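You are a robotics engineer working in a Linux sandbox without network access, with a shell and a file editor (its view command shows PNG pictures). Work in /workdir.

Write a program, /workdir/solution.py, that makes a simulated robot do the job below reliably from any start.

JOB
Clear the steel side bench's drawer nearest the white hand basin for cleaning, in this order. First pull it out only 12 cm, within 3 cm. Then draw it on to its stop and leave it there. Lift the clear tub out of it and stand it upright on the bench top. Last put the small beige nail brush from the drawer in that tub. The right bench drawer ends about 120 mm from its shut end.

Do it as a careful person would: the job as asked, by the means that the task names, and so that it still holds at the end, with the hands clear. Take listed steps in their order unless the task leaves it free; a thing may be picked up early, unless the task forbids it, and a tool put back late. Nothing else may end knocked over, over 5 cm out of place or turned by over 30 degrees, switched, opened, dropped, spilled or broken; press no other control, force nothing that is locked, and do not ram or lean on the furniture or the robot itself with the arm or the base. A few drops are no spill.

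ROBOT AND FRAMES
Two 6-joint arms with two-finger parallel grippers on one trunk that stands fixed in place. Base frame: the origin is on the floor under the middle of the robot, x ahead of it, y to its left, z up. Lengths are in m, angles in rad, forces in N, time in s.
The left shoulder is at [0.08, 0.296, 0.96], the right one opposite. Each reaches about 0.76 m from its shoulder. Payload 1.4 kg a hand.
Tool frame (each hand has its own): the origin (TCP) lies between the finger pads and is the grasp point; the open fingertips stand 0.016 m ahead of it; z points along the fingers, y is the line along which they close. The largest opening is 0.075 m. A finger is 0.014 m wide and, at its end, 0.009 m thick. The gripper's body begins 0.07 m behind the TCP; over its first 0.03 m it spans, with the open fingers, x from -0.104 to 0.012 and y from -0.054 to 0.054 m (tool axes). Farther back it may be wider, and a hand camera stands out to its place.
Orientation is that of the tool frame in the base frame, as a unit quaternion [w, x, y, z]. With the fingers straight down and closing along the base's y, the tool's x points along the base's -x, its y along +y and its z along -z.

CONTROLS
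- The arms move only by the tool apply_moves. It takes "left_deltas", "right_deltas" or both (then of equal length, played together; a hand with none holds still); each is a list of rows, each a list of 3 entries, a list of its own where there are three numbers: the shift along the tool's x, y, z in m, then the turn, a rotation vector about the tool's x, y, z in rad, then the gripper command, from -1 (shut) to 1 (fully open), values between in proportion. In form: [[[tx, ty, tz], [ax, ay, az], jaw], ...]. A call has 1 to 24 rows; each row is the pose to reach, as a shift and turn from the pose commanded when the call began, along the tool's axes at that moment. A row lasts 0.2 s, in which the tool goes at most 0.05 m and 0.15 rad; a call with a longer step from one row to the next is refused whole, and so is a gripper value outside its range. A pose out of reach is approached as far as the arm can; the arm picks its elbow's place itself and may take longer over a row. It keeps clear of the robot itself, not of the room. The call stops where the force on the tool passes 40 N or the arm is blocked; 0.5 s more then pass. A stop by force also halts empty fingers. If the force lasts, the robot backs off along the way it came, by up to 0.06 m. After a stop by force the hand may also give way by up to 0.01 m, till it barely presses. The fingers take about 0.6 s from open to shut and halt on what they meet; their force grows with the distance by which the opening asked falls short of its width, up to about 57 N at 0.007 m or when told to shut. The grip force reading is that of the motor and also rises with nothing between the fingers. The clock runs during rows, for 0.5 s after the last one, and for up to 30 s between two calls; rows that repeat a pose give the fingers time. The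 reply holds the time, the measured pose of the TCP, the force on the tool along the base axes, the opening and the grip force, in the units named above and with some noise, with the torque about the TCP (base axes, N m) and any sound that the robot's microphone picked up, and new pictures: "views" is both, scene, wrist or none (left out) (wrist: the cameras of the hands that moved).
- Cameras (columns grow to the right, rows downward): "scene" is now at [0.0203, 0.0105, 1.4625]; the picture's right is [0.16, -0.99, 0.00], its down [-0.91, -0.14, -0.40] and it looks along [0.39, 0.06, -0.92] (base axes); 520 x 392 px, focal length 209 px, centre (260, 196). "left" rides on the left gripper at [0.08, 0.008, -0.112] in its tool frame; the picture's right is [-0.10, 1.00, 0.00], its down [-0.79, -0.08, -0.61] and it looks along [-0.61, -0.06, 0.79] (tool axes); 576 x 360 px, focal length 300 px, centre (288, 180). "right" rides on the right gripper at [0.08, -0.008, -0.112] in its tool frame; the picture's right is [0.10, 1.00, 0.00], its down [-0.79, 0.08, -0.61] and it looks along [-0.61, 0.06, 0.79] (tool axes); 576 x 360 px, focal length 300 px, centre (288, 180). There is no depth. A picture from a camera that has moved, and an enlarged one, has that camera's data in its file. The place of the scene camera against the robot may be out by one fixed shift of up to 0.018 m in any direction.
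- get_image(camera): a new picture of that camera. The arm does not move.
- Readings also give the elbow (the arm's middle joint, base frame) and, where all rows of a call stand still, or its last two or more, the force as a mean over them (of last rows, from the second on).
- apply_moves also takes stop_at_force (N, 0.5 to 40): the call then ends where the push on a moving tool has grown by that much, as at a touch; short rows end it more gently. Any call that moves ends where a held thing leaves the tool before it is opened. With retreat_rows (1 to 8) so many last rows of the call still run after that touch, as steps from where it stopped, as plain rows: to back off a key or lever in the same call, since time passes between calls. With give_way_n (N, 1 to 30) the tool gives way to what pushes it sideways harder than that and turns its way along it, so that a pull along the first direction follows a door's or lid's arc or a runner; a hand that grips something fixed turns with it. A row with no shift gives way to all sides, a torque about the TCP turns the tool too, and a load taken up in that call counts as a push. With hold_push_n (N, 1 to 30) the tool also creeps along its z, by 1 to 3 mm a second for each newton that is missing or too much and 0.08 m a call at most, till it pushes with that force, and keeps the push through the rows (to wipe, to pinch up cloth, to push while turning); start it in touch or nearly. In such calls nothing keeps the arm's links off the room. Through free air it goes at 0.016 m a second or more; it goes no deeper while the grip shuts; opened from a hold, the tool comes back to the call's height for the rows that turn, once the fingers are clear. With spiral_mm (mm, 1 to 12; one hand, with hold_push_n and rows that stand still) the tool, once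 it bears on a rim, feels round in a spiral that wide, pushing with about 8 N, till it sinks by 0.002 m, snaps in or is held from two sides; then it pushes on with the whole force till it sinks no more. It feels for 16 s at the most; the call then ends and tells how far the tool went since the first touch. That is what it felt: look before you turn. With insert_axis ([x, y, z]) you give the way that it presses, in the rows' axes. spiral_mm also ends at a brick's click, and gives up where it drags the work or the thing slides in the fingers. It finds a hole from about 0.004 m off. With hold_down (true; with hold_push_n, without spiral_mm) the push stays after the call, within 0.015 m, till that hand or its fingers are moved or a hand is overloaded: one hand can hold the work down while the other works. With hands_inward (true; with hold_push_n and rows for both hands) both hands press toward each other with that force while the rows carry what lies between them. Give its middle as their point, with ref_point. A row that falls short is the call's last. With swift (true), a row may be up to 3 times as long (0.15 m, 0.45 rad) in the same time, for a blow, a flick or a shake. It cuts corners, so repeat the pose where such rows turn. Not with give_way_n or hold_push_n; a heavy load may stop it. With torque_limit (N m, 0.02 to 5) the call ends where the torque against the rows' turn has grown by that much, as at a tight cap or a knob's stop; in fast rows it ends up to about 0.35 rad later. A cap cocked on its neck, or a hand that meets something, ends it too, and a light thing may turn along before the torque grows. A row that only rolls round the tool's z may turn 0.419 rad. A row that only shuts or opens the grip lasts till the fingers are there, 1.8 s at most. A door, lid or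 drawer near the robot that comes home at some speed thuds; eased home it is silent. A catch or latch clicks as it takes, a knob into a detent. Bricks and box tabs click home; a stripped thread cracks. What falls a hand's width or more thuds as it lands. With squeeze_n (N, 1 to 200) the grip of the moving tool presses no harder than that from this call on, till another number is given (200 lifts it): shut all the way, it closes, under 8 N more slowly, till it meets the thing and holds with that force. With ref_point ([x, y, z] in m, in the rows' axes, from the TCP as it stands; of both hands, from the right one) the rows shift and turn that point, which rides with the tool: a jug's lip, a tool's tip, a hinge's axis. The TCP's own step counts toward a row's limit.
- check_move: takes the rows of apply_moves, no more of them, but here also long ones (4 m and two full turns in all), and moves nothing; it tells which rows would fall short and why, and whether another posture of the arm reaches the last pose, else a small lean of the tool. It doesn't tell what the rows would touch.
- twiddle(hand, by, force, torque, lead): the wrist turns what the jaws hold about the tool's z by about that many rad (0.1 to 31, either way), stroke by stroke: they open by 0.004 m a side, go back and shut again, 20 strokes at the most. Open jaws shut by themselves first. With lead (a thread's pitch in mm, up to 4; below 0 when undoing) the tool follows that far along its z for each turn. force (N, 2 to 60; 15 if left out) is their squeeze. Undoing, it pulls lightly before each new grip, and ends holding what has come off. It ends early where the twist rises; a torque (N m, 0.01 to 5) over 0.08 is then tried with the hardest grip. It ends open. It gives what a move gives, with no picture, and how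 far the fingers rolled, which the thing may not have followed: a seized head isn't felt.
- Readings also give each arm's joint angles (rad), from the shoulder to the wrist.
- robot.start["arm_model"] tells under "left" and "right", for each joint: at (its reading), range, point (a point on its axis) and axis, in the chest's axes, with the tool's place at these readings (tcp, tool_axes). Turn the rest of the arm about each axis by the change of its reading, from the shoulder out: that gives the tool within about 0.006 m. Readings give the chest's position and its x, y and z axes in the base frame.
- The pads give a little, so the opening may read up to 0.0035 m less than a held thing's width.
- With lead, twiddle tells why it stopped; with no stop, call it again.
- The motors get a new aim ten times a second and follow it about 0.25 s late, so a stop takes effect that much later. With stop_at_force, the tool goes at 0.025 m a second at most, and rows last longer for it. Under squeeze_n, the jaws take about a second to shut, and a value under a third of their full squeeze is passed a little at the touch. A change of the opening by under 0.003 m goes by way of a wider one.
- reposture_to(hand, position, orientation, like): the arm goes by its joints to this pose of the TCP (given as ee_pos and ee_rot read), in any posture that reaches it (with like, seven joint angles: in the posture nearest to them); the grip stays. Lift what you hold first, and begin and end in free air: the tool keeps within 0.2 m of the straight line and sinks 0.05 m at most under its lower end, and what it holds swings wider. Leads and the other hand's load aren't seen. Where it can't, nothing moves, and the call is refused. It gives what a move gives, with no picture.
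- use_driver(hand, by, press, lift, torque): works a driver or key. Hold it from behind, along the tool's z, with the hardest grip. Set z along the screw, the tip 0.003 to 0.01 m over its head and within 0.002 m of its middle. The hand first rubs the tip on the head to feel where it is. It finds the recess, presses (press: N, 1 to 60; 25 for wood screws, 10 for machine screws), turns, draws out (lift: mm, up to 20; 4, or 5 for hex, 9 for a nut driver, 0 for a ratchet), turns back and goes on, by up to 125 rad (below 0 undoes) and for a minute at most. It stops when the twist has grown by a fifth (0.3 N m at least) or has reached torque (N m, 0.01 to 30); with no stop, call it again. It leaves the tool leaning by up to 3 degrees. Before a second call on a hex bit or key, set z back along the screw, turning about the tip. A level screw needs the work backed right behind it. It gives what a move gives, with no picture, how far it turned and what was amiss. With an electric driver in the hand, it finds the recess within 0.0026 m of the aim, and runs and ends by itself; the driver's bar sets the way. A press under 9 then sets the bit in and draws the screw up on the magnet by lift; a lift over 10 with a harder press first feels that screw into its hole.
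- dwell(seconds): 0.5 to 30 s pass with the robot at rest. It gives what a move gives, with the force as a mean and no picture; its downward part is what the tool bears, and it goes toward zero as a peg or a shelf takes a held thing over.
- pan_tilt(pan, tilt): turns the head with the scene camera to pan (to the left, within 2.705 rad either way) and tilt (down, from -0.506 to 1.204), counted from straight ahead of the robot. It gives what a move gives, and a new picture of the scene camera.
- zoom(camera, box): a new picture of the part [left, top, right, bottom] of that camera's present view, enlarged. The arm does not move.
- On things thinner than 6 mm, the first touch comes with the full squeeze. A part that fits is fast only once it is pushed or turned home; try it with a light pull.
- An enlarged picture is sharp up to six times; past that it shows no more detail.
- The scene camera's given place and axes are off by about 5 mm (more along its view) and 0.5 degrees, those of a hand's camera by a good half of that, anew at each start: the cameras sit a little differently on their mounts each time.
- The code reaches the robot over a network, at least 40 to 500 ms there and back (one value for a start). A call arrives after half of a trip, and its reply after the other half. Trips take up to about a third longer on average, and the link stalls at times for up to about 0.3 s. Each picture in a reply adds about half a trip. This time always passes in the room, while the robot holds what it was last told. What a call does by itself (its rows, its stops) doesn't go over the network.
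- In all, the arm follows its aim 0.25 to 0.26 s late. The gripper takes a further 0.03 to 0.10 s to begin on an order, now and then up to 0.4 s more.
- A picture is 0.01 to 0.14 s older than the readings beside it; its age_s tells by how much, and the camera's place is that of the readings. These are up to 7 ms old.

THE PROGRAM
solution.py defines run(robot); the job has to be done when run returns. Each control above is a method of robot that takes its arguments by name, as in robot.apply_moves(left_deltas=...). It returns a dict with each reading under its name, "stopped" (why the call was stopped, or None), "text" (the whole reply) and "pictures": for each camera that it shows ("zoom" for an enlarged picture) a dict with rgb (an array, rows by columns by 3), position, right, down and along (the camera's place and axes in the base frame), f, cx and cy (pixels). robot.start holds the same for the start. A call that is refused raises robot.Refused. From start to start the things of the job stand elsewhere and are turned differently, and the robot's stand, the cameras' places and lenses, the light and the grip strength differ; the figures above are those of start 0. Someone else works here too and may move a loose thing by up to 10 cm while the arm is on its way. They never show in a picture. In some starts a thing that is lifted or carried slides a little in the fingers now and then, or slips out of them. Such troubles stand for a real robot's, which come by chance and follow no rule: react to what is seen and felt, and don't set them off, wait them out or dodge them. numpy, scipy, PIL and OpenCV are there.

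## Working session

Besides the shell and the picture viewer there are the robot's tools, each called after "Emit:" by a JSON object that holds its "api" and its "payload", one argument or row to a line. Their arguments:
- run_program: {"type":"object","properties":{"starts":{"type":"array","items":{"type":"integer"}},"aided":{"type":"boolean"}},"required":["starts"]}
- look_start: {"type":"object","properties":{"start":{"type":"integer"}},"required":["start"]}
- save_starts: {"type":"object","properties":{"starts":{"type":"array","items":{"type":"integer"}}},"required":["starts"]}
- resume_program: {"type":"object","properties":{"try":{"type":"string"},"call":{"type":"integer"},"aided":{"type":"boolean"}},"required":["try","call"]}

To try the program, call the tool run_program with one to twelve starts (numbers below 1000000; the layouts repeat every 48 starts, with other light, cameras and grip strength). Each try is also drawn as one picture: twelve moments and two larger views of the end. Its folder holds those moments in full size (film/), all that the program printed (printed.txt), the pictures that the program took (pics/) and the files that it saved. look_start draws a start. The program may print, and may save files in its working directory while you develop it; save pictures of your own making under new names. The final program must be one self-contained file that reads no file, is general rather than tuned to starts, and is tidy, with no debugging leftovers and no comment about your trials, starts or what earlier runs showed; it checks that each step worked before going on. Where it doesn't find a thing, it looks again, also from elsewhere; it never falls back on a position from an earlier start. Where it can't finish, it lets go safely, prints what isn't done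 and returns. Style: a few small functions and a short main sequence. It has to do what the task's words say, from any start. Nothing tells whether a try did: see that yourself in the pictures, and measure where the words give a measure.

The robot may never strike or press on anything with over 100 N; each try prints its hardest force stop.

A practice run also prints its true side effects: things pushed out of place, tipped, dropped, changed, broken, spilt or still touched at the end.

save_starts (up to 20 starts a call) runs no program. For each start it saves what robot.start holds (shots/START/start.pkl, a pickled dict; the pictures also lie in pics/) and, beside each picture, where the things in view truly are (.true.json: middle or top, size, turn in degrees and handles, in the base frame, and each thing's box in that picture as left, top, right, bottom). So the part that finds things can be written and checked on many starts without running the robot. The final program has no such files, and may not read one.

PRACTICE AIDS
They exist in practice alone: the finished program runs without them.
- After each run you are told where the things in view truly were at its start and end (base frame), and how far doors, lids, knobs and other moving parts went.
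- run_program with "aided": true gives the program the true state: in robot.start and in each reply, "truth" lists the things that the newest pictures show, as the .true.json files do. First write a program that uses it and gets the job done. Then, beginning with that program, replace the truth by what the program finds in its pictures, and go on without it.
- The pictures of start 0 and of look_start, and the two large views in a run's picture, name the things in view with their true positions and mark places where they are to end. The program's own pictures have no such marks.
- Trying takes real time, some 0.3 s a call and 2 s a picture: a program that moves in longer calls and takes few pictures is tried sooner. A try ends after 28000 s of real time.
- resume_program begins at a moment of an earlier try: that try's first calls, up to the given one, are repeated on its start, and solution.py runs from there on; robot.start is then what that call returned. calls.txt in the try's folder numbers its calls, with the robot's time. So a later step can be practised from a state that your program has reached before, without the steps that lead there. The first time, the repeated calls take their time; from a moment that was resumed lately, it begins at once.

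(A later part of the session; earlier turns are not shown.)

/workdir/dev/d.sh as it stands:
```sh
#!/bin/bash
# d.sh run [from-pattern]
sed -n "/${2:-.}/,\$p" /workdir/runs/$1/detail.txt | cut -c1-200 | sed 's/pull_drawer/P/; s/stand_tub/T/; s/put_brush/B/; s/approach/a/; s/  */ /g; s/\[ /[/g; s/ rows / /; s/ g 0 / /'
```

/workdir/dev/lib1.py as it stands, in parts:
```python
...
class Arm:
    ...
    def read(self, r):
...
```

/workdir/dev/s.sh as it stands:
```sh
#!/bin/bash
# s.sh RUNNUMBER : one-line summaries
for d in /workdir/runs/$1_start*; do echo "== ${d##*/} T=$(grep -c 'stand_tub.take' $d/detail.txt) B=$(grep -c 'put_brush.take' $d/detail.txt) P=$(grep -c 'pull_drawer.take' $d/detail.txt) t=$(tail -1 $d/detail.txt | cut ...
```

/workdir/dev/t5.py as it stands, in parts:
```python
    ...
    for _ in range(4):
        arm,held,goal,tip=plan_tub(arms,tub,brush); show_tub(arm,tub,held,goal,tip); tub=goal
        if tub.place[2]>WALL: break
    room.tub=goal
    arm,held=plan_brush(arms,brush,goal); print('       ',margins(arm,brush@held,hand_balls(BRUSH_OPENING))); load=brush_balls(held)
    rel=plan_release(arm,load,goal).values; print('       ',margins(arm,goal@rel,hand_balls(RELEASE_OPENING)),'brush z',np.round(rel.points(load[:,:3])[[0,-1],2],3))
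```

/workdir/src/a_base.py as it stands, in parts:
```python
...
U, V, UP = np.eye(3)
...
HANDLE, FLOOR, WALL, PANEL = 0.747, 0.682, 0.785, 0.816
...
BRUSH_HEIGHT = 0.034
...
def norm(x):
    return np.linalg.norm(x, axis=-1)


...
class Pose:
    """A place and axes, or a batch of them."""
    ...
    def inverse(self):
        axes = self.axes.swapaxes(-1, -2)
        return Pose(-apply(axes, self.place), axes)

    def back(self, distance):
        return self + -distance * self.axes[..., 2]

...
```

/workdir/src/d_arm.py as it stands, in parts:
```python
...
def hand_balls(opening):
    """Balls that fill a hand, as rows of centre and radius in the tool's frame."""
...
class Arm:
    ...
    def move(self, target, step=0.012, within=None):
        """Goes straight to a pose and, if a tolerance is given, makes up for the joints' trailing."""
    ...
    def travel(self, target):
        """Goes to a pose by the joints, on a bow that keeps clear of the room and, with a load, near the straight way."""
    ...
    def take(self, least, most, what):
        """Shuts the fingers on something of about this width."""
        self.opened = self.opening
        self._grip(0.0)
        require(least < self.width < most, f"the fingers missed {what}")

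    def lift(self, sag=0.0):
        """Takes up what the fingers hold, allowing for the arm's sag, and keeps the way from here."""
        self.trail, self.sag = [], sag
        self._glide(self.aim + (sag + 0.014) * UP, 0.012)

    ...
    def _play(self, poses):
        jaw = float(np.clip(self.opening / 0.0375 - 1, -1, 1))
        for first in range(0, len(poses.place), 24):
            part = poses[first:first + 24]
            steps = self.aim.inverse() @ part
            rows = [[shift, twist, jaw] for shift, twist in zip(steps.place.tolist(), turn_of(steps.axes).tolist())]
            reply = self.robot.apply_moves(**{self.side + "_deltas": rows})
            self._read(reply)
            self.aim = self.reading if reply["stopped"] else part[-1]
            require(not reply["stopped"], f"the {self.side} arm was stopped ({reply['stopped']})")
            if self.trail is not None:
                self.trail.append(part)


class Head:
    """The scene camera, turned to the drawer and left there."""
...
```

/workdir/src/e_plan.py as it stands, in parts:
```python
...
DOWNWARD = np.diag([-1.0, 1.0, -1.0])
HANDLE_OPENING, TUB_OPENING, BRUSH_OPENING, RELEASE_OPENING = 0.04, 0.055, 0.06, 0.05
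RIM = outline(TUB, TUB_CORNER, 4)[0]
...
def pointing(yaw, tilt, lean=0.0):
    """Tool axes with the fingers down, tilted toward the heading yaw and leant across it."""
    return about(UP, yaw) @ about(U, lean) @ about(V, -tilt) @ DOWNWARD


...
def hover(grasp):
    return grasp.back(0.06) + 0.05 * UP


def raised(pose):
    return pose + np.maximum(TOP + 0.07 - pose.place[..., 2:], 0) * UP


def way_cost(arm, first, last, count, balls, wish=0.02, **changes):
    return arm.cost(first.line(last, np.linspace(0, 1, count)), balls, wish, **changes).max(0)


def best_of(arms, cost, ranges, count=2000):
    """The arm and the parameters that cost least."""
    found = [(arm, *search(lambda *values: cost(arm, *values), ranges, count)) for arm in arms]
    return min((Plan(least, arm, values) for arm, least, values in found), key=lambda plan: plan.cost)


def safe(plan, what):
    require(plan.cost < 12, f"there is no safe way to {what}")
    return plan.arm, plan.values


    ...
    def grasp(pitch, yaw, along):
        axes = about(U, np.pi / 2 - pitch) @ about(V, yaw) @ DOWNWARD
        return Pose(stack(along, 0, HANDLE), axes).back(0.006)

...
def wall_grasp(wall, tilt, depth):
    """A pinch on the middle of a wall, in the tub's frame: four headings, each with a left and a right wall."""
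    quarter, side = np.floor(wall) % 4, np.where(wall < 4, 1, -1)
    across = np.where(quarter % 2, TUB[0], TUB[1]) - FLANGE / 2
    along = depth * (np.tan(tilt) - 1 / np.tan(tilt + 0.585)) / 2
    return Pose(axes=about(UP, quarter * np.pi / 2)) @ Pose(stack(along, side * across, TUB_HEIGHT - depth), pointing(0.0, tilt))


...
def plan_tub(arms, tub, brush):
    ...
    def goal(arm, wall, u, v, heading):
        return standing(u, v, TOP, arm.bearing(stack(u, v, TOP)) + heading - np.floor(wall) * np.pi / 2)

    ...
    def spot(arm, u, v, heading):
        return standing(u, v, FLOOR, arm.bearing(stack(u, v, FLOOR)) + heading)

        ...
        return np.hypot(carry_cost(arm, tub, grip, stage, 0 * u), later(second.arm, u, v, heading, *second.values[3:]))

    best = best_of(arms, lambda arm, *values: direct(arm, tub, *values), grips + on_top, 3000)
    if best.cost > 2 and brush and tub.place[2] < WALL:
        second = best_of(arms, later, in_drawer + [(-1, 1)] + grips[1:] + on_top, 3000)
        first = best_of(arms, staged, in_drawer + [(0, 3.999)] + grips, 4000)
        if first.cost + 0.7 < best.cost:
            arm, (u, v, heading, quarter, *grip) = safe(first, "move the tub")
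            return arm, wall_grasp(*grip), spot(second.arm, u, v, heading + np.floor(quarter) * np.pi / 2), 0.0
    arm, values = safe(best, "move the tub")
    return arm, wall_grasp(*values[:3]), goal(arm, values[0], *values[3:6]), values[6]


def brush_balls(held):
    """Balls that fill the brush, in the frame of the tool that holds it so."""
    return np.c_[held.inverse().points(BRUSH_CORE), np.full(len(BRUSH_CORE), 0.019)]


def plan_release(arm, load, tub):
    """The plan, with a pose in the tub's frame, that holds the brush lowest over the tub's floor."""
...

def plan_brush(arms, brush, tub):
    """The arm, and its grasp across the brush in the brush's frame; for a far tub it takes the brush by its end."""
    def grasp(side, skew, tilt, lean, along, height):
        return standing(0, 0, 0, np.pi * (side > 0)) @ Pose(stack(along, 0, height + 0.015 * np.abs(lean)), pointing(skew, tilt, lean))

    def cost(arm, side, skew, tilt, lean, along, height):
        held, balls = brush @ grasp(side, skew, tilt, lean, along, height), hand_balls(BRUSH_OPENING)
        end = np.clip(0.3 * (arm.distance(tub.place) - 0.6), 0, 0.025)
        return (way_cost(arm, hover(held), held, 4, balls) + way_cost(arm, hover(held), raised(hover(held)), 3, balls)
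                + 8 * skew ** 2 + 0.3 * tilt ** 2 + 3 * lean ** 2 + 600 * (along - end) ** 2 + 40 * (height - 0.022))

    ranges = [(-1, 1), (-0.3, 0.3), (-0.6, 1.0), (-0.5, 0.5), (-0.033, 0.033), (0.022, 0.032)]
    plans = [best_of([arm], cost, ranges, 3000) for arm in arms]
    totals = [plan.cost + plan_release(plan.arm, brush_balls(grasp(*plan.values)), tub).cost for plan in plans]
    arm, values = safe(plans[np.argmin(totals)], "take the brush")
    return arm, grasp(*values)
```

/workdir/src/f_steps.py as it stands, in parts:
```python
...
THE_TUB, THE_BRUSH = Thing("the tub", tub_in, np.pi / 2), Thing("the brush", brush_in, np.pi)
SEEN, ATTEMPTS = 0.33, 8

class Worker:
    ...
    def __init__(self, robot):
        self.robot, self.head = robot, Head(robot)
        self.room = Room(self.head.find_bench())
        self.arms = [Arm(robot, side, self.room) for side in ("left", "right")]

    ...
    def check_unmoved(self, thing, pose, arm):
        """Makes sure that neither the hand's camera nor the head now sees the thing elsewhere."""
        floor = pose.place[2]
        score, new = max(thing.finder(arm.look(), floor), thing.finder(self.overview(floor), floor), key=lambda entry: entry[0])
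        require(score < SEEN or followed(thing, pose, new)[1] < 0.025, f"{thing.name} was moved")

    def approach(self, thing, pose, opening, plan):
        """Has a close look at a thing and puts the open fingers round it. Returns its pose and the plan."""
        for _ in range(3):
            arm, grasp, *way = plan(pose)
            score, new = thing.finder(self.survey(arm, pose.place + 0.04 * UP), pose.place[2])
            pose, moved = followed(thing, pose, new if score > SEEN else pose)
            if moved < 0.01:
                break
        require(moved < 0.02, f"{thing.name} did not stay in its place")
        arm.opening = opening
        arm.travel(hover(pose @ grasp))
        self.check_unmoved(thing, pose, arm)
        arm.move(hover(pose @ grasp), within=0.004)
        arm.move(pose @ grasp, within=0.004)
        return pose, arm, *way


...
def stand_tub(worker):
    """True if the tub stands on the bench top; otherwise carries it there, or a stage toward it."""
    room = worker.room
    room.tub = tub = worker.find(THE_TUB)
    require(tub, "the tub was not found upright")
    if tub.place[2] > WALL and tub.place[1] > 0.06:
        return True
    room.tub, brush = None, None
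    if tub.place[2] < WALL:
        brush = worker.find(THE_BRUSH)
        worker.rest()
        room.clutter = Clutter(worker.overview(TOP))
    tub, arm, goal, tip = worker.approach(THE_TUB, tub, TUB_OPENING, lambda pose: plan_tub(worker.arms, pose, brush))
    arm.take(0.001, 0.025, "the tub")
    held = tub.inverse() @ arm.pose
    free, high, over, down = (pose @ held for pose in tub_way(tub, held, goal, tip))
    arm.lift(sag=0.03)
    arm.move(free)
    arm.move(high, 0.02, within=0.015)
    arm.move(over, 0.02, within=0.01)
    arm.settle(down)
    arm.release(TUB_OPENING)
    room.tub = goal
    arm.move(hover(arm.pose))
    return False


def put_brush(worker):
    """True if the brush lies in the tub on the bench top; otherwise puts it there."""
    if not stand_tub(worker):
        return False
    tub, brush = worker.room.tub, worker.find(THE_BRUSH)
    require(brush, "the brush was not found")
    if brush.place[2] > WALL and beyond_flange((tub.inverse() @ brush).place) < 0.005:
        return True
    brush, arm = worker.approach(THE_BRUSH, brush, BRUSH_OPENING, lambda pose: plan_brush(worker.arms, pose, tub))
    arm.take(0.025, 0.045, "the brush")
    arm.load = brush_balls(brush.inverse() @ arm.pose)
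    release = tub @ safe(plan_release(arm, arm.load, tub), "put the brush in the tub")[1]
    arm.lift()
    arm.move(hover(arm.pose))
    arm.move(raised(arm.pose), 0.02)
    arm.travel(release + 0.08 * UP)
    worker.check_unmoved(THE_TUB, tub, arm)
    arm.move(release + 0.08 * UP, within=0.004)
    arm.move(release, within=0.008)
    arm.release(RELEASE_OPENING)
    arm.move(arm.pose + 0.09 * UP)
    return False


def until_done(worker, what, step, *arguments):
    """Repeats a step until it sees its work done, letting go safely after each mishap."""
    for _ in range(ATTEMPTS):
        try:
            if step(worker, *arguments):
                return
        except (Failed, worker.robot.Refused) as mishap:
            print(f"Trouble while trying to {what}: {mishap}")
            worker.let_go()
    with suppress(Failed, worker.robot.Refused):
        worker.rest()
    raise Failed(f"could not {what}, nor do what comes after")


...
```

```bash
cd /workdir; python3 - <<'E'
p='src/d_arm.py'; s=open(p).read()
s=s.replace('''            self.aim = self.reading if reply["stopped"] else part[-1]
''','''            self.aim = self.reading if reply["stopped"] or "out of reach" in reply["text"] else part[-1]
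''')
open(p,'w').write(s)
p='src/e_plan.py'; s=open(p).read()
s=s.replace("HANDLE_OPENING, TUB_OPENING, BRUSH_OPENING, RELEASE_OPENING = 0.04, 0.055, 0.06, 0.05","HANDLE_OPENING, TUB_OPENING, BRUSH_OPENING, RELEASE_OPENING, DRAG_OPENING = 0.04, 0.055, 0.06, 0.05, 0.004")
s=s.replace("return arm, wall_grasp(*grip), spot(","return arm, wall_grasp(*grip), TUB_OPENING, spot(")
s=s.replace("return arm, wall_grasp(*values[:3]), goal(","return arm, wall_grasp(*values[:3]), TUB_OPENING, goal(")
s=s.replace('''def plan_brush(arms, brush, tub):
    """The arm, and its grasp across the brush in the brush's frame; for a far tub it takes the brush by its end."""
''','''def plan_drag(arms, brush, shift):
    """The plan, with a pose in the brush's frame, that has the fingertips just over its back to drag it so far."""
    def touch(yaw, tilt, lean):
        return Pose((0, 0, BRUSH_HEIGHT + 0.008), pointing(yaw, tilt, lean)).back(0.016)

    def cost(arm, yaw, tilt, lean):
        over, balls = brush @ touch(yaw, tilt, lean), hand_balls(DRAG_OPENING)
        return way_cost(arm, hover(over), over, 4, balls) + arm.cost(over + shift, balls) + 2 * (tilt ** 2 + lean ** 2)

    plan = best_of(arms, cost, [(-np.pi, np.pi), (-0.6, 0.8), (-0.5, 0.5)])
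    return plan._replace(values=touch(*plan.values))


def plan_brush(arms, brush, tub, limit):
    """The arm and its grasp across the brush or, where that costs over the limit, a drag clear of the drawer's walls."""
''')
s=s.replace('''    arm, values = safe(plans[np.argmin(totals)], "take the brush")
    return arm, grasp(*values)
''','''    best, inward = plans[np.argmin(totals)], np.clip(brush.place, (-0.085, -0.21, 0), (0.085, -0.1, 1)) - brush.place
    if best.cost > limit and brush.place[2] < WALL and norm(inward) > 0.015:
        return *safe(plan_drag(arms, brush, inward), "drag the brush"), DRAG_OPENING, inward
    arm, values = safe(best, "take the brush")
    return arm, grasp(*values), BRUSH_OPENING, None
''')
open(p,'w').write(s)
p='src/f_steps.py'; s=open(p).read()
s=s.replace("SEEN, ATTEMPTS = 0.33, 8","SEEN, ATTEMPTS = 0.33, 10")
s=s.replace('''        self.robot, self.head = robot, Head(robot)
''','''        self.robot, self.head, self.mishaps = robot, Head(robot), 0
''')
s=s.replace("def approach(self, thing, pose, opening, plan):","def approach(self, thing, pose, plan):")
s=s.replace("arm, grasp, *way = plan(pose)","arm, grasp, opening, *way = plan(pose)")
s=s.replace("worker.approach(THE_TUB, tub, TUB_OPENING, lambda","worker.approach(THE_TUB, tub, lambda")
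old=s[s.index("    brush, arm = worker.approach(THE_BRUSH"):s.index("def until_done")]
new='''    limit = 3 / (1 + worker.mishaps)
    brush, arm, drag = worker.approach(THE_BRUSH, brush, lambda pose: plan_brush(worker.arms, pose, tub, limit))
    if drag is None:
        carry_brush(worker, arm, brush, tub)
    else:
        arm.move(arm.pose + -0.022 * UP)
        arm.move(arm.pose + drag)
        arm.release(DRAG_OPENING)
        arm.move(hover(arm.pose))
    return False


'''
s=s.replace(old,new)
s=s.replace('''def put_brush(worker):''','''def carry_brush(worker, arm, brush, tub):
    """Takes the brush that lies between the fingers and lets it go low inside the tub."""
    arm.take(0.025, 0.045, "the brush")
    arm.load = brush_balls(brush.inverse() @ arm.pose)
    release = tub @ safe(plan_release(arm, arm.load, tub), "put the brush in the tub")[1]
    arm.lift()
    arm.move(hover(arm.pose))
    arm.move(raised(arm.pose), 0.02)
    arm.travel(release + 0.08 * UP)
    worker.check_unmoved(THE_TUB, tub, arm)
    arm.move(release + 0.08 * UP, within=0.004)
    arm.move(release, within=0.008)
    arm.release(RELEASE_OPENING)
    arm.move(arm.pose + 0.09 * UP)


def put_brush(worker):''')
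s=s.replace('''            print(f"Trouble while trying to {what}: {mishap}")
''','''            print(f"Trouble while trying to {what}: {mishap}")
            worker.mishaps += 1
''')
open(p,'w').write(s)
E
sed -i "s/arm,held,goal,tip=plan_tub/arm,held,_,goal,tip=plan_tub/; s/arm,held=plan_brush(arms,brush,goal)/arm,held,_,drag=plan_brush(arms,brush,goal,3); print(drag)/" dev/t5.py
sed -i "s/put_brush.take/carry_brush.take/" dev/s.sh; sed -i 's/s\/put_brush\/B\/;/s\/put_brush\/B\/; s\/carry_brush\/c\/;/' dev/d.sh; dev/build.sh
```

```text
1259 solution.py
```

Emit:
{"api": "run_program", "payload": {
  "starts": [13,2,9],
  "aided": true
}}

```text
start 13: the program ran to its end; ended at 298 s after 114 calls; force stops 0; side effects: none; picture: runs/018_start13/film.png
truly, at the start (base frame, m): right bench drawer middle [0.822, 0.107, 0.714], slid to 0.0 (shut 0.0, open 0.36); steel pan middle [0.532, 0.386, 0.91], turned -45.0 degrees; middle bench drawer middle [0.535, 0.394, 0.714], slid to 0.0 (shut 0.0, open 0.36)
truly, at the end (base frame, m): right bench drawer middle [0.568, -0.148, 0.714], slid to 0.3599 (shut 0.0, open 0.36); clear tub middle [0.672, 0.087, 0.91], turned 150.0 degrees; side bench top [0.58, 0.509, 0.86], turned -135.0 degrees; nail brush middle [0.648, 0.086, 0.881], turned -114.0 degrees; flour scoop middle [0.36, 0.556, 0.887], turned -43.0 degrees; steel pan middle [0.532, 0.386, 0.91], turned -45.0 degrees; tray of chicken breast middle [0.198, 0.716, 0.884], turned -47.0 degrees; middle bench drawer middle [0.535, 0.394, 0.714], slid to 0.0 (shut 0.0, open 0.36); left bench drawer middle [0.248, 0.681, 0.714], slid to 0.0 (shut 0.0, open 0.36)
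truly, parts that move: right bench drawer slides from 0 (shut) to 360 (open) mm: 0 at the start, 0 to 360 on the way, 359.9 at the end; middle bench drawer slides from 0 (shut) to 360 (open) mm: 0 at the start, 0 to 0 on the way, 0 at the end; left bench drawer slides from 0 (shut) to 360 (open) mm: 0 at the start, 0 to 0 on the way, 0 at the end; double wall unit light button slides from 0 (shut) to 2 (open) mm: -0 at the start, -0 to -0 on the way, -0 at the end
Done.
END out 0.3599 tub [-0.093  0.086  0.86 ] 0 brush [-0.016 -0.018  0.   ]

start 2: the program ran to its end; ended at 284 s after 100 calls; force stops 0; side effects: none; picture: runs/018_start2/film.png
truly, at the start (base frame, m): right bench drawer middle [0.787, 0.213, 0.714], slid to 0.0 (shut 0.0, open 0.36); steel pan middle [0.496, 0.492, 0.91], turned -45.0 degrees; middle bench drawer middle [0.5, 0.5, 0.714], slid to 0.0 (shut 0.0, open 0.36)
truly, at the end (base frame, m): right bench drawer middle [0.533, -0.042, 0.714], slid to 0.36 (shut 0.0, open 0.36); clear tub middle [0.624, 0.199, 0.91], turned 106.0 degrees; side bench top [0.544, 0.615, 0.86], turned -135.0 degrees; nail brush middle [0.632, 0.174, 0.881], turned -154.0 degrees; steel pan middle [0.496, 0.492, 0.91], turned -45.0 degrees; flour scoop middle [0.325, 0.662, 0.887], turned -43.0 degrees; middle bench drawer middle [0.5, 0.5, 0.714], slid to 0.0 (shut 0.0, open 0.36)
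truly, parts that move: right bench drawer slides from 0 (shut) to 360 (open) mm: 0 at the start, 0 to 360 on the way, 360 at the end; middle bench drawer slides from 0 (shut) to 360 (open) mm: 0 at the start, 0 to 0 on the way, 0 at the end
Done.
END out 0.36 tub [-0.105  0.081  0.86 ] 0 brush [ 0.023 -0.012  0.004]

start 9: the program ran to its end; ended at 327 s after 123 calls; force stops 0; side effects: none; picture: runs/018_start9/film.png
truly, at the start (base frame, m): right bench drawer middle [0.787, 0.142, 0.714], slid to 0.0 (shut 0.0, open 0.36); steel pan middle [0.496, 0.422, 0.91], turned -45.0 degrees; middle bench drawer middle [0.5, 0.429, 0.714], slid to 0.0 (shut 0.0, open 0.36)
truly, at the end (base frame, m): right bench drawer middle [0.533, -0.112, 0.714], slid to 0.36 (shut 0.0, open 0.36); clear tub middle [0.645, 0.144, 0.91], turned 145.0 degrees; side bench top [0.544, 0.544, 0.86], turned -135.0 degrees; nail brush middle [0.653, 0.134, 0.882], turned -161.0 degrees; flour scoop middle [0.325, 0.591, 0.887], turned -43.0 degrees; steel pan middle [0.496, 0.422, 0.91], turned -45.0 degrees; middle bench drawer middle [0.5, 0.429, 0.714], slid to 0.0 (shut 0.0, open 0.36); tea towel middle [0.669, 0.684, 0.863]
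truly, parts that move: right bench drawer slides from 0 (shut) to 360 (open) mm: 0 at the start, 0 to 360 on the way, 360 at the end; middle bench drawer slides from 0 (shut) to 360 (open) mm: 0 at the start, 0 to 0 on the way, 0 at the end
Done.
END out 0.36 tub [-0.102  0.107  0.86 ] 0 brush [ 0.013 -0.001  0.004]
```

```bash
cd /workdir; python3 dev/ev.py 018; for s in 13 9; do dev/d.sh 018_start$s 'plan_brush' | grep -v -e ' reg ' -e 'find clear' -e '0.86 0.[012]' -e release -e survey| cut -c1-150 | head -19; done
```

```text
2   t:2.1,2.0,2.0 b:1.5 sl8/7 pl5/0 F19 [93 brush carry_brush.release [22, 2, -36]]
9   t:1.8 b:7.9,4.6,0.7 d:0.0,0.0 sr9/20 pl15/0 F19 [59 tub stand_tub.release [-3, 20, -19]] [79 brush put_brush.move [40, 6, 0]] [106 brush carry_brush.release [18, 1, -67]]
13  t:2.0 b:9.4,8.8,0.5 d:0.0,0.0 sr11/21 pr10/0 F13 [60 tub stand_tub.release [-5, 4, -20]] [79 brush put_brush.move [37, 1, 1]] [106 brush carry_brush.release [8, 6, -55]]
 151 search plan_brush 9.8 [-0.999, -0.066, 0.111, -0.19, 0.033, 0.031]
 151 search plan_brush 9.4 [-0.814, -0.07, 0.123, -0.19, 0.033, 0.029]
 151 search plan_drag 6.2 [-1.675, 0.366, -0.073]
 151 search plan_drag 0.0 [-1.678, 0.002, 0.0]
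 178 find nail brush hand 0.682 0.69 [-0.155 -0.207 0.682] 90 err [-2. -1. 1.] -3 tilt 0
 178 search plan_brush 8.8 [0.65, -0.038, 0.079, 0.188, 0.007, 0.031]
 178 search plan_brush 8.8 [-1.0, 0.016, 0.116, -0.188, 0.028, 0.032]
 178 search plan_drag 9.9 [-1.571, 0.359, -0.008]
 178 search plan_drag 0.0 [-1.572, -0.033, -0.002]
 191 find nail brush hand 0.682 0.68 [-0.155 -0.207 0.682] 90 err [-2. -1. 1.] -3 tilt 0
 198 #73 B.a.travel r 19 f [-4 -9 0] w 0.0040 at [-0.154 -0.207 0.853] lag [2 0 -3] 1 
 198 find nail brush hand 0.682 0.58 [-0.151 -0.205 0.682] 93 err [2. 1. 1.] 0 tilt 0
 198 find nail brush head 0.682 0.47 [-0.151 -0.205 0.682] 96 err [2. 1. 1.] 3 tilt 0
 201 #76 B.a.move r 2 f [-2 -5 -1] w 0.0040 at [-0.154 -0.207 0.851] lag [3 0 -3] 1 
 204 #77 B.a.move r 14 f [-2 -7 2] w 0.0040 at [-0.153 -0.205 0.742] lag [2 -2 -6] 1 
 206 #78 B.move r 3 f [-2 -7 7] w 0.0036 at [-0.153 -0.205 0.73 ] lag [2 -1 -15] 1 
 208 #79 B.move r 9 f [-5 -9 3] w 0.0040 at [-0.084 -0.204 0.719] lag [2 -3 -4] 1 
 214 #82 B.move r 14 f [0 1 -2] w 0.0040 at [-0.084 -0.207 0.819] lag [3 2 10] 1 
 219 #83 B.T.find.rest.rest.travel r 17 f [1 2 0] w 0.0040 at [0.075 -0.53 1.085] lag [-1 -3 1] 0 
 149 search plan_brush 9.6 [0.114, 0.3, 0.282, 0.01, 0.021, 0.029]
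 149 search plan_brush 7.9 [-0.382, 0.3, 0.613, 0.331, 0.02, 0.031]
 149 search plan_drag 0.2 [-1.996, 0.287, -0.007]
 149 search plan_drag 0.0 [-1.422, 0.001, -0.0]
 175 find nail brush hand 0.682 0.72 [-0.133 -0.213 0.682] 120 err [-1. -7. 1.] 0 tilt 0
 175 search plan_brush 6.9 [0.861, 0.298, 0.307, -0.032, 0.018, 0.032]
 175 search plan_brush 4.6 [0.329, 0.3, -0.207, -0.153, -0.013, 0.022]
 175 search plan_drag 0.2 [-2.095, 0.289, -0.006]
 175 search plan_drag 0.0 [-2.171, 0.001, -0.001]
 189 find nail brush hand 0.682 0.72 [-0.133 -0.209 0.682] 120 err [-1. -3. 1.] 0 tilt 0
 196 #72 B.a.travel r 20 f [0 1 -1] w 0.0033 at [-0.134 -0.209 0.852] lag [1 0 -2] 1 
 196 find nail brush hand 0.682 0.70 [-0.133 -0.205 0.682] 120 err [-1. 1. 1.] 0 tilt 0
 196 find nail brush head 0.682 0.61 [-0.133 -0.207 0.682] 117 err [-1. -1. 1.] -3 tilt 0
 199 #75 B.a.move r 1 f [-1 -4 0] w 0.0033 at [-0.134 -0.21 0.85 ] lag [2 1 -2] 1 
 202 #76 B.a.move r 14 f [2 3 1] w 0.0033 at [-0.132 -0.204 0.744] lag [1 -4 -6] 1 
 203 #77 B.a.move r 1 f [-1 0 1] w 0.0033 at [-0.132 -0.211 0.737] lag [0 -2 -3] 0 
 204 #78 B.move r 3 f [-1 -2 5] w 0.0032 g 1 at [-0.133 -0.21 0.724] lag [1 -3 -12] 1 
 206 #79 B.move r 6 f [-3 -3 4] w 0.0030 at [-0.09 -0.204 0.724] lag [6 -5 -11] 1 
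 212 #82 B.move r 14 f [0 1 -2] w 0.0030 at [-0.092 -0.207 0.825] lag [2 2 8] 1 
```

```bash
cd /workdir; for s in 13 9; do dev/d.sh 018_start$s 'B.move r' | grep -e 'find nail brush h... 0.682' -e take -e 'nail brush head 0.86' | cut -c1-150 ; done
```

```text
(no output)
```

Emit:
{"api": "run_program", "payload": {
  "starts": [4,15,16,17,18,20,21,22,23,24,25,26],
  "aided": true
}}

```text
start 4: the program ran to its end; ended at 512 s after 176 calls; force stops 0; side effects: none; picture: runs/019_start4/film.png
truly, at the start (base frame, m): right bench drawer middle [0.787, 0.142, 0.714], slid to 0.0 (shut 0.0, open 0.36); steel pan middle [0.496, 0.422, 0.91], turned -45.0 degrees; middle bench drawer middle [0.5, 0.429, 0.714], slid to 0.0 (shut 0.0, open 0.36)
truly, at the end (base frame, m): right bench drawer middle [0.533, -0.112, 0.714], slid to 0.3599 (shut 0.0, open 0.36); clear tub middle [0.641, 0.112, 0.91], turned -60.0 degrees; side bench top [0.544, 0.544, 0.86], turned -135.0 degrees; nail brush middle [0.659, 0.089, 0.881], turned -150.0 degrees; flour scoop middle [0.325, 0.591, 0.887], turned -43.0 degrees; steel pan middle [0.496, 0.422, 0.91], turned -45.0 degrees; tray of chicken breast middle [0.162, 0.752, 0.884], turned -47.0 degrees; middle bench drawer middle [0.5, 0.429, 0.714], slid to 0.0 (shut 0.0, open 0.36)
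truly, parts that move: right bench drawer slides from 0 (shut) to 360 (open) mm: 0 at the start, 0 to 360 on the way, 359.9 at the end; middle bench drawer slides from 0 (shut) to 360 (open) mm: 0 at the start, 0 to 0 on the way, 0 at the end; double wall unit light button slides from 0 (shut) to 2 (open) mm: -0 at the start, -0 to -0 on the way, -0 at the end
Trouble while trying to stand the tub on the bench top: the right arm was stopped (stopped in row 11 (right hand): the held thing left the tool; the commanded pose is now the measured one)
Trouble while trying to stand the tub on the bench top: the right arm was stopped (stopped in row 13 (right hand): the held thing left the tool; the commanded pose is now the measured one)
Trouble while trying to stand the tub on the bench top: the tub was moved
Done.
END out 0.3599 tub [-0.082  0.082  0.86 ] 0 brush [ 0.029 -0.004  0.004]

start 15: the program ran to its end; ended at 297 s after 118 calls; force stops 0; side effects: none; picture: runs/019_start15/film.png
truly, at the start (base frame, m): right bench drawer middle [0.787, 0.142, 0.714], slid to 0.0 (shut 0.0, open 0.36); steel pan middle [0.496, 0.422, 0.91], turned -45.0 degrees; middle bench drawer middle [0.5, 0.429, 0.714], slid to 0.0 (shut 0.0, open 0.36)
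truly, at the end (base frame, m): right bench drawer middle [0.533, -0.112, 0.714], slid to 0.36 (shut 0.0, open 0.36); clear tub middle [0.637, 0.137, 0.91], turned 61.0 degrees; side bench top [0.544, 0.544, 0.86], turned -135.0 degrees; nail brush middle [0.658, 0.158, 0.881], turned -173.0 degrees; steel pan middle [0.496, 0.422, 0.91], turned -45.0 degrees; flour scoop middle [0.325, 0.591, 0.887], turned -43.0 degrees; middle bench drawer middle [0.5, 0.429, 0.714], slid to 0.0 (shut 0.0, open 0.36)
truly, parts that move: right bench drawer slides from 0 (shut) to 360 (open) mm: 0 at the start, 0 to 360 on the way, 360 at the end; middle bench drawer slides from 0 (shut) to 360 (open) mm: 0 at the start, 0 to 0 on the way, 0 at the end
Trouble while trying to stand the tub on the bench top: the right arm was stopped (stopped in row 2 (right hand): the held thing left the tool; the commanded pose is now the measured one)
Done.
END out 0.36 tub [-0.103  0.097  0.86 ] 0 brush [0.    0.03  0.004]

start 16: the program ran to its end; ended at 332 s after 119 calls; force stops 0; side effects: none; picture: runs/019_start16/film.png
truly, at the start (base frame, m): right bench drawer middle [0.822, 0.178, 0.714], slid to 0.0 (shut 0.0, open 0.36); steel pan middle [0.532, 0.457, 0.91], turned -45.0 degrees; middle bench drawer middle [0.535, 0.465, 0.714], slid to 0.0 (shut 0.0, open 0.36)
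truly, at the end (base frame, m): right bench drawer middle [0.568, -0.077, 0.714], slid to 0.3599 (shut 0.0, open 0.36); clear tub middle [0.638, 0.185, 0.91], turned 116.0 degrees; side bench top [0.58, 0.58, 0.86], turned -135.0 degrees; nail brush middle [0.638, 0.156, 0.881], turned -174.0 degrees; steel pan middle [0.532, 0.457, 0.91], turned -45.0 degrees; flour scoop middle [0.36, 0.626, 0.887], turned -43.0 degrees; middle bench drawer middle [0.535, 0.465, 0.714], slid to 0.0 (shut 0.0, open 0.36); tray of chicken breast middle [0.198, 0.787, 0.884], turned -47.0 degrees
truly, parts that move: right bench drawer slides from 0 (shut) to 360 (open) mm: 0 at the start, 0 to 360 on the way, 359.9 at the end; middle bench drawer slides from 0 (shut) to 360 (open) mm: 0 at the start, 0 to 0 on the way, 0 at the end
Done.
END out 0.3599 tub [-0.136  0.081  0.86 ] 0 brush [ 0.021 -0.021  0.004]

start 17: the program ran to its end; ended at 234 s after 96 calls; force stops 0; side effects: none; picture: runs/019_start17/film.png
truly, at the start (base frame, m): right bench drawer middle [0.787, 0.142, 0.714], slid to 0.0 (shut 0.0, open 0.36); steel pan middle [0.496, 0.422, 0.91], turned -45.0 degrees; middle bench drawer middle [0.5, 0.429, 0.714], slid to 0.0 (shut 0.0, open 0.36)
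truly, at the end (base frame, m): right bench drawer middle [0.533, -0.112, 0.714], slid to 0.3599 (shut 0.0, open 0.36); clear tub middle [0.657, 0.115, 0.91], turned 143.0 degrees; side bench top [0.544, 0.544, 0.86], turned -135.0 degrees; nail brush middle [0.651, 0.134, 0.881], turned -138.0 degrees; steel pan middle [0.496, 0.422, 0.91], turned -45.0 degrees; flour scoop middle [0.325, 0.591, 0.887], turned -43.0 degrees; middle bench drawer middle [0.5, 0.429, 0.714], slid to 0.0 (shut 0.0, open 0.36)
truly, parts that move: right bench drawer slides from 0 (shut) to 360 (open) mm: 0 at the start, 0 to 360 on the way, 359.9 at the end; middle bench drawer slides from 0 (shut) to 360 (open) mm: 0 at the start, 0 to 0 on the way, 0 at the end; double wall unit light button slides from 0 (shut) to 2 (open) mm: -0 at the start, -0 to -0 on the way, -0 at the end
Done.
END out 0.3599 tub [-0.073  0.095  0.86 ] 0 brush [-0.018  0.009  0.004]

start 18: the program ran to its end; ended at 316 s after 117 calls; force stops 0; side effects: none; picture: runs/019_start18/film.png
truly, at the start (base frame, m): right bench drawer middle [0.787, 0.142, 0.714], slid to 0.0 (shut 0.0, open 0.36); steel pan middle [0.496, 0.422, 0.91], turned -45.0 degrees; middle bench drawer middle [0.5, 0.429, 0.714], slid to 0.0 (shut 0.0, open 0.36)
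truly, at the end (base frame, m): right bench drawer middle [0.533, -0.112, 0.714], slid to 0.36 (shut 0.0, open 0.36); clear tub middle [0.63, 0.147, 0.91], turned -32.0 degrees; side bench top [0.544, 0.544, 0.86], turned -135.0 degrees; nail brush middle [0.587, 0.157, 0.91], turned 134.0 degrees; steel pan middle [0.496, 0.422, 0.91], turned -45.0 degrees; flour scoop middle [0.325, 0.591, 0.887], turned -43.0 degrees; middle bench drawer middle [0.5, 0.429, 0.714], slid to 0.0 (shut 0.0, open 0.36)
truly, parts that move: right bench drawer slides from 0 (shut) to 360 (open) mm: 0 at the start, 0 to 360 on the way, 360 at the end; middle bench drawer slides from 0 (shut) to 360 (open) mm: 0 at the start, 0 to 0 on the way, 0 at the end; double wall unit light button slides from 0 (shut) to 2 (open) mm: -0 at the start, -0 to -0 on the way, -0 at the end
Done.
END out 0.36 tub [-0.115  0.099  0.86 ] 0 brush [-0.037 -0.023  0.   ]

start 20: the program ran to its end; ended at 318 s after 122 calls; force stops 0; side effects: none; picture: runs/019_start20/film.png
truly, at the start (base frame, m): right bench drawer middle [0.858, 0.142, 0.714], slid to 0.0 (shut 0.0, open 0.36); steel pan middle [0.567, 0.422, 0.91], turned -45.0 degrees; middle bench drawer middle [0.571, 0.429, 0.714], slid to 0.0 (shut 0.0, open 0.36)
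truly, at the end (base frame, m): right bench drawer middle [0.603, -0.112, 0.714], slid to 0.36 (shut 0.0, open 0.36); clear tub middle [0.699, 0.139, 0.91], turned 152.0 degrees; side bench top [0.615, 0.544, 0.86], turned -135.0 degrees; nail brush middle [0.657, 0.139, 0.909], turned 37.0 degrees; flour scoop middle [0.395, 0.591, 0.887], turned -43.0 degrees; steel pan middle [0.567, 0.422, 0.91], turned -45.0 degrees; tray of chicken breast middle [0.233, 0.752, 0.884], turned -47.0 degrees; middle bench drawer middle [0.571, 0.429, 0.714], slid to 0.0 (shut 0.0, open 0.36)
truly, parts that move: right bench drawer slides from 0 (shut) to 360 (open) mm: 0 at the start, 0 to 360 on the way, 360 at the end; middle bench drawer slides from 0 (shut) to 360 (open) mm: 0 at the start, 0 to 0 on the way, 0 at the end
Trouble while trying to pull the drawer out 12 cm: row 1 steps farther than a row can; nothing moved
Trouble while trying to put the brush in the tub: the right arm was stopped (stopped in row 14 (right hand): the held thing left the tool; the commanded pose is now the measured one)
Done.
END out 0.36 tub [-0.11   0.092  0.86 ] 0 brush [-0.03  -0.03  -0.002]

start 21: the program ran to its end; ended at 260 s after 95 calls; force stops 0; side effects: none; picture: runs/019_start21/film.png
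truly, at the start (base frame, m): right bench drawer middle [0.858, 0.072, 0.714], slid to 0.0 (shut 0.0, open 0.36); steel pan middle [0.567, 0.351, 0.91], turned -45.0 degrees; middle bench drawer middle [0.571, 0.359, 0.714], slid to 0.0 (shut 0.0, open 0.36); left bench drawer middle [0.284, 0.646, 0.714], slid to 0.0 (shut 0.0, open 0.36); tray of chicken breast middle [0.233, 0.681, 0.884], turned -47.0 degrees
truly, at the end (base frame, m): right bench drawer middle [0.603, -0.183, 0.714], slid to 0.3599 (shut 0.0, open 0.36); clear tub middle [0.714, 0.067, 0.91], turned -123.0 degrees; side bench top [0.615, 0.474, 0.86], turned -135.0 degrees; nail brush middle [0.724, 0.053, 0.881], turned 35.0 degrees; flour scoop middle [0.395, 0.52, 0.887], turned -43.0 degrees; steel pan middle [0.567, 0.351, 0.91], turned -45.0 degrees; left bench drawer middle [0.284, 0.646, 0.714], slid to 0.0 (shut 0.0, open 0.36); middle bench drawer middle [0.571, 0.359, 0.714], slid to 0.0 (shut 0.0, open 0.36)
truly, parts that move: right bench drawer slides from 0 (shut) to 360 (open) mm: 0 at the start, 0 to 360 on the way, 359.9 at the end; middle bench drawer slides from 0 (shut) to 360 (open) mm: 0 at the start, 0 to 0 on the way, 0 at the end; left bench drawer slides from 0 (shut) to 360 (open) mm: 0 at the start, 0 to 0 on the way, 0 at the end; double wall unit light button slides from 0 (shut) to 2 (open) mm: -0 at the start, -0 to -0 on the way, -0 at the end
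Done.
END out 0.3599 tub [-0.098  0.101  0.86 ] 0 brush [ 0.017 -0.003  0.004]

start 22: the program ran to its end; ended at 320 s after 120 calls; force stops 0; side effects: none; picture: runs/019_start22/film.png
truly, at the start (base frame, m): right bench drawer middle [0.787, 0.213, 0.714], slid to 0.0 (shut 0.0, open 0.36); steel pan middle [0.496, 0.492, 0.91], turned -45.0 degrees; middle bench drawer middle [0.5, 0.5, 0.714], slid to 0.0 (shut 0.0, open 0.36)
truly, at the end (base frame, m): right bench drawer middle [0.533, -0.042, 0.714], slid to 0.36 (shut 0.0, open 0.36); clear tub middle [0.66, 0.229, 0.91], turned -13.0 degrees; side bench top [0.544, 0.615, 0.86], turned -135.0 degrees; nail brush middle [0.666, 0.206, 0.881], turned 175.0 degrees; steel pan middle [0.496, 0.492, 0.91], turned -45.0 degrees; flour scoop middle [0.325, 0.662, 0.887], turned -43.0 degrees; middle bench drawer middle [0.5, 0.5, 0.714], slid to 0.0 (shut 0.0, open 0.36)
truly, parts that move: right bench drawer slides from 0 (shut) to 360 (open) mm: 0 at the start, 0 to 360 on the way, 360 at the end; middle bench drawer slides from 0 (shut) to 360 (open) mm: 0 at the start, 0 to 0 on the way, 0 at the end
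Done.
END out 0.36 tub [-0.101  0.128  0.86 ] 0 brush [ 0.021 -0.012  0.   ]

start 23: the program ran to its end; ended at 406 s after 144 calls; force stops 0; side effects: none; picture: runs/019_start23/film.png
truly, at the start (base frame, m): right bench drawer middle [0.752, 0.178, 0.714], slid to 0.0 (shut 0.0, open 0.36); steel pan middle [0.461, 0.457, 0.91], turned -45.0 degrees; middle bench drawer middle [0.465, 0.465, 0.714], slid to 0.0 (shut 0.0, open 0.36)
truly, at the end (base frame, m): right bench drawer middle [0.498, -0.076, 0.714], slid to 0.3593 (shut 0.0, open 0.36); clear tub middle [0.596, 0.165, 0.91], turned -30.0 degrees; side bench top [0.509, 0.58, 0.86], turned -135.0 degrees; nail brush middle [0.615, 0.167, 0.881], turned 72.0 degrees; steel pan middle [0.461, 0.457, 0.91], turned -45.0 degrees; flour scoop middle [0.289, 0.626, 0.887], turned -43.0 degrees; middle bench drawer middle [0.465, 0.465, 0.714], slid to 0.0 (shut 0.0, open 0.36)
truly, parts that move: right bench drawer slides from 0 (shut) to 360 (open) mm: 0 at the start, 0 to 360 on the way, 359.3 at the end; middle bench drawer slides from 0 (shut) to 360 (open) mm: 0 at the start, 0 to 0 on the way, 0 at the end
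Trouble while trying to stand the tub on the bench top: the fingers missed the tub
Done.
END out 0.3593 tub [-0.101  0.087  0.86 ] 0 brush [0.012 0.015 0.004]

start 24: the program ran to its end; ended at 345 s after 128 calls; force stops 0; side effects: none; picture: runs/019_start24/film.png
truly, at the start (base frame, m): right bench drawer middle [0.787, 0.142, 0.714], slid to 0.0 (shut 0.0, open 0.36); steel pan middle [0.496, 0.422, 0.91], turned -45.0 degrees; middle bench drawer middle [0.5, 0.429, 0.714], slid to 0.0 (shut 0.0, open 0.36)
truly, at the end (base frame, m): right bench drawer middle [0.533, -0.112, 0.714], slid to 0.36 (shut 0.0, open 0.36); clear tub middle [0.65, 0.15, 0.91], turned -111.0 degrees; side bench top [0.544, 0.544, 0.86], turned -135.0 degrees; nail brush middle [0.648, 0.158, 0.881], turned -120.0 degrees; steel pan middle [0.496, 0.422, 0.91], turned -45.0 degrees; flour scoop middle [0.325, 0.591, 0.887], turned -43.0 degrees; middle bench drawer middle [0.5, 0.429, 0.714], slid to 0.0 (shut 0.0, open 0.36)
truly, parts that move: right bench drawer slides from 0 (shut) to 360 (open) mm: 0 at the start, 0 to 360 on the way, 360 at the end; middle bench drawer slides from 0 (shut) to 360 (open) mm: 0 at the start, 0 to 0 on the way, 0 at the end; double wall unit light button slides from 0 (shut) to 2 (open) mm: -0 at the start, -0 to -0 on the way, -0 at the end
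Trouble while trying to stand the tub on the bench top: the hand met something on its way
Done.
END out 0.36 tub [-0.103  0.115  0.86 ] 0 brush [-0.007  0.004  0.004]

start 25: the program ran to its end; ended at 313 s after 117 calls; force stops 0; side effects: none; picture: runs/019_start25/film.png
truly, at the start (base frame, m): right bench drawer middle [0.787, 0.213, 0.714], slid to 0.0 (shut 0.0, open 0.36); steel pan middle [0.496, 0.492, 0.91], turned -45.0 degrees; middle bench drawer middle [0.5, 0.5, 0.714], slid to 0.0 (shut 0.0, open 0.36)
truly, at the end (base frame, m): right bench drawer middle [0.533, -0.042, 0.714], slid to 0.36 (shut 0.0, open 0.36); clear tub middle [0.646, 0.215, 0.91], turned -10.0 degrees; side bench top [0.544, 0.615, 0.86], turned -135.0 degrees; nail brush middle [0.656, 0.241, 0.882], turned -171.0 degrees; steel pan middle [0.496, 0.492, 0.91], turned -45.0 degrees; flour scoop middle [0.325, 0.662, 0.887], turned -43.0 degrees; middle bench drawer middle [0.5, 0.5, 0.714], slid to 0.0 (shut 0.0, open 0.36)
truly, parts that move: right bench drawer slides from 0 (shut) to 360 (open) mm: 0 at the start, 0 to 360 on the way, 360 at the end; middle bench drawer slides from 0 (shut) to 360 (open) mm: 0 at the start, 0 to 0 on the way, 0 at the end
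Done.
END out 0.36 tub [-0.101  0.108  0.86 ] 0 brush [-0.011  0.025  0.004]

start 26: the program ran to its end; ended at 242 s after 97 calls; force stops 0; side effects: none; picture: runs/019_start26/film.png
truly, at the start (base frame, m): right bench drawer middle [0.787, 0.284, 0.714], slid to 0.0 (shut 0.0, open 0.36); steel pan middle [0.496, 0.563, 0.91], turned -45.0 degrees; middle bench drawer middle [0.5, 0.571, 0.714], slid to 0.0 (shut 0.0, open 0.36); flour scoop middle [0.325, 0.732, 0.887], turned -43.0 degrees
truly, at the end (base frame, m): right bench drawer middle [0.533, 0.029, 0.714], slid to 0.36 (shut 0.0, open 0.36); clear tub middle [0.67, 0.273, 0.91], turned 82.0 degrees; nail brush middle [0.675, 0.283, 0.881], turned 4.0 degrees; steel pan middle [0.496, 0.563, 0.91], turned -45.0 degrees; flour scoop middle [0.325, 0.732, 0.887], turned -43.0 degrees; middle bench drawer middle [0.5, 0.571, 0.714], slid to 0.0 (shut 0.0, open 0.36)
truly, parts that move: right bench drawer slides from 0 (shut) to 360 (open) mm: 0 at the start, 0 to 360 on the way, 360 at the end; middle bench drawer slides from 0 (shut) to 360 (open) mm: 0 at the start, 0 to 0 on the way, 0 at the end
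Done.
END out 0.36 tub [-0.075  0.116  0.86 ] 0 brush [-0.004  0.011  0.004]
```

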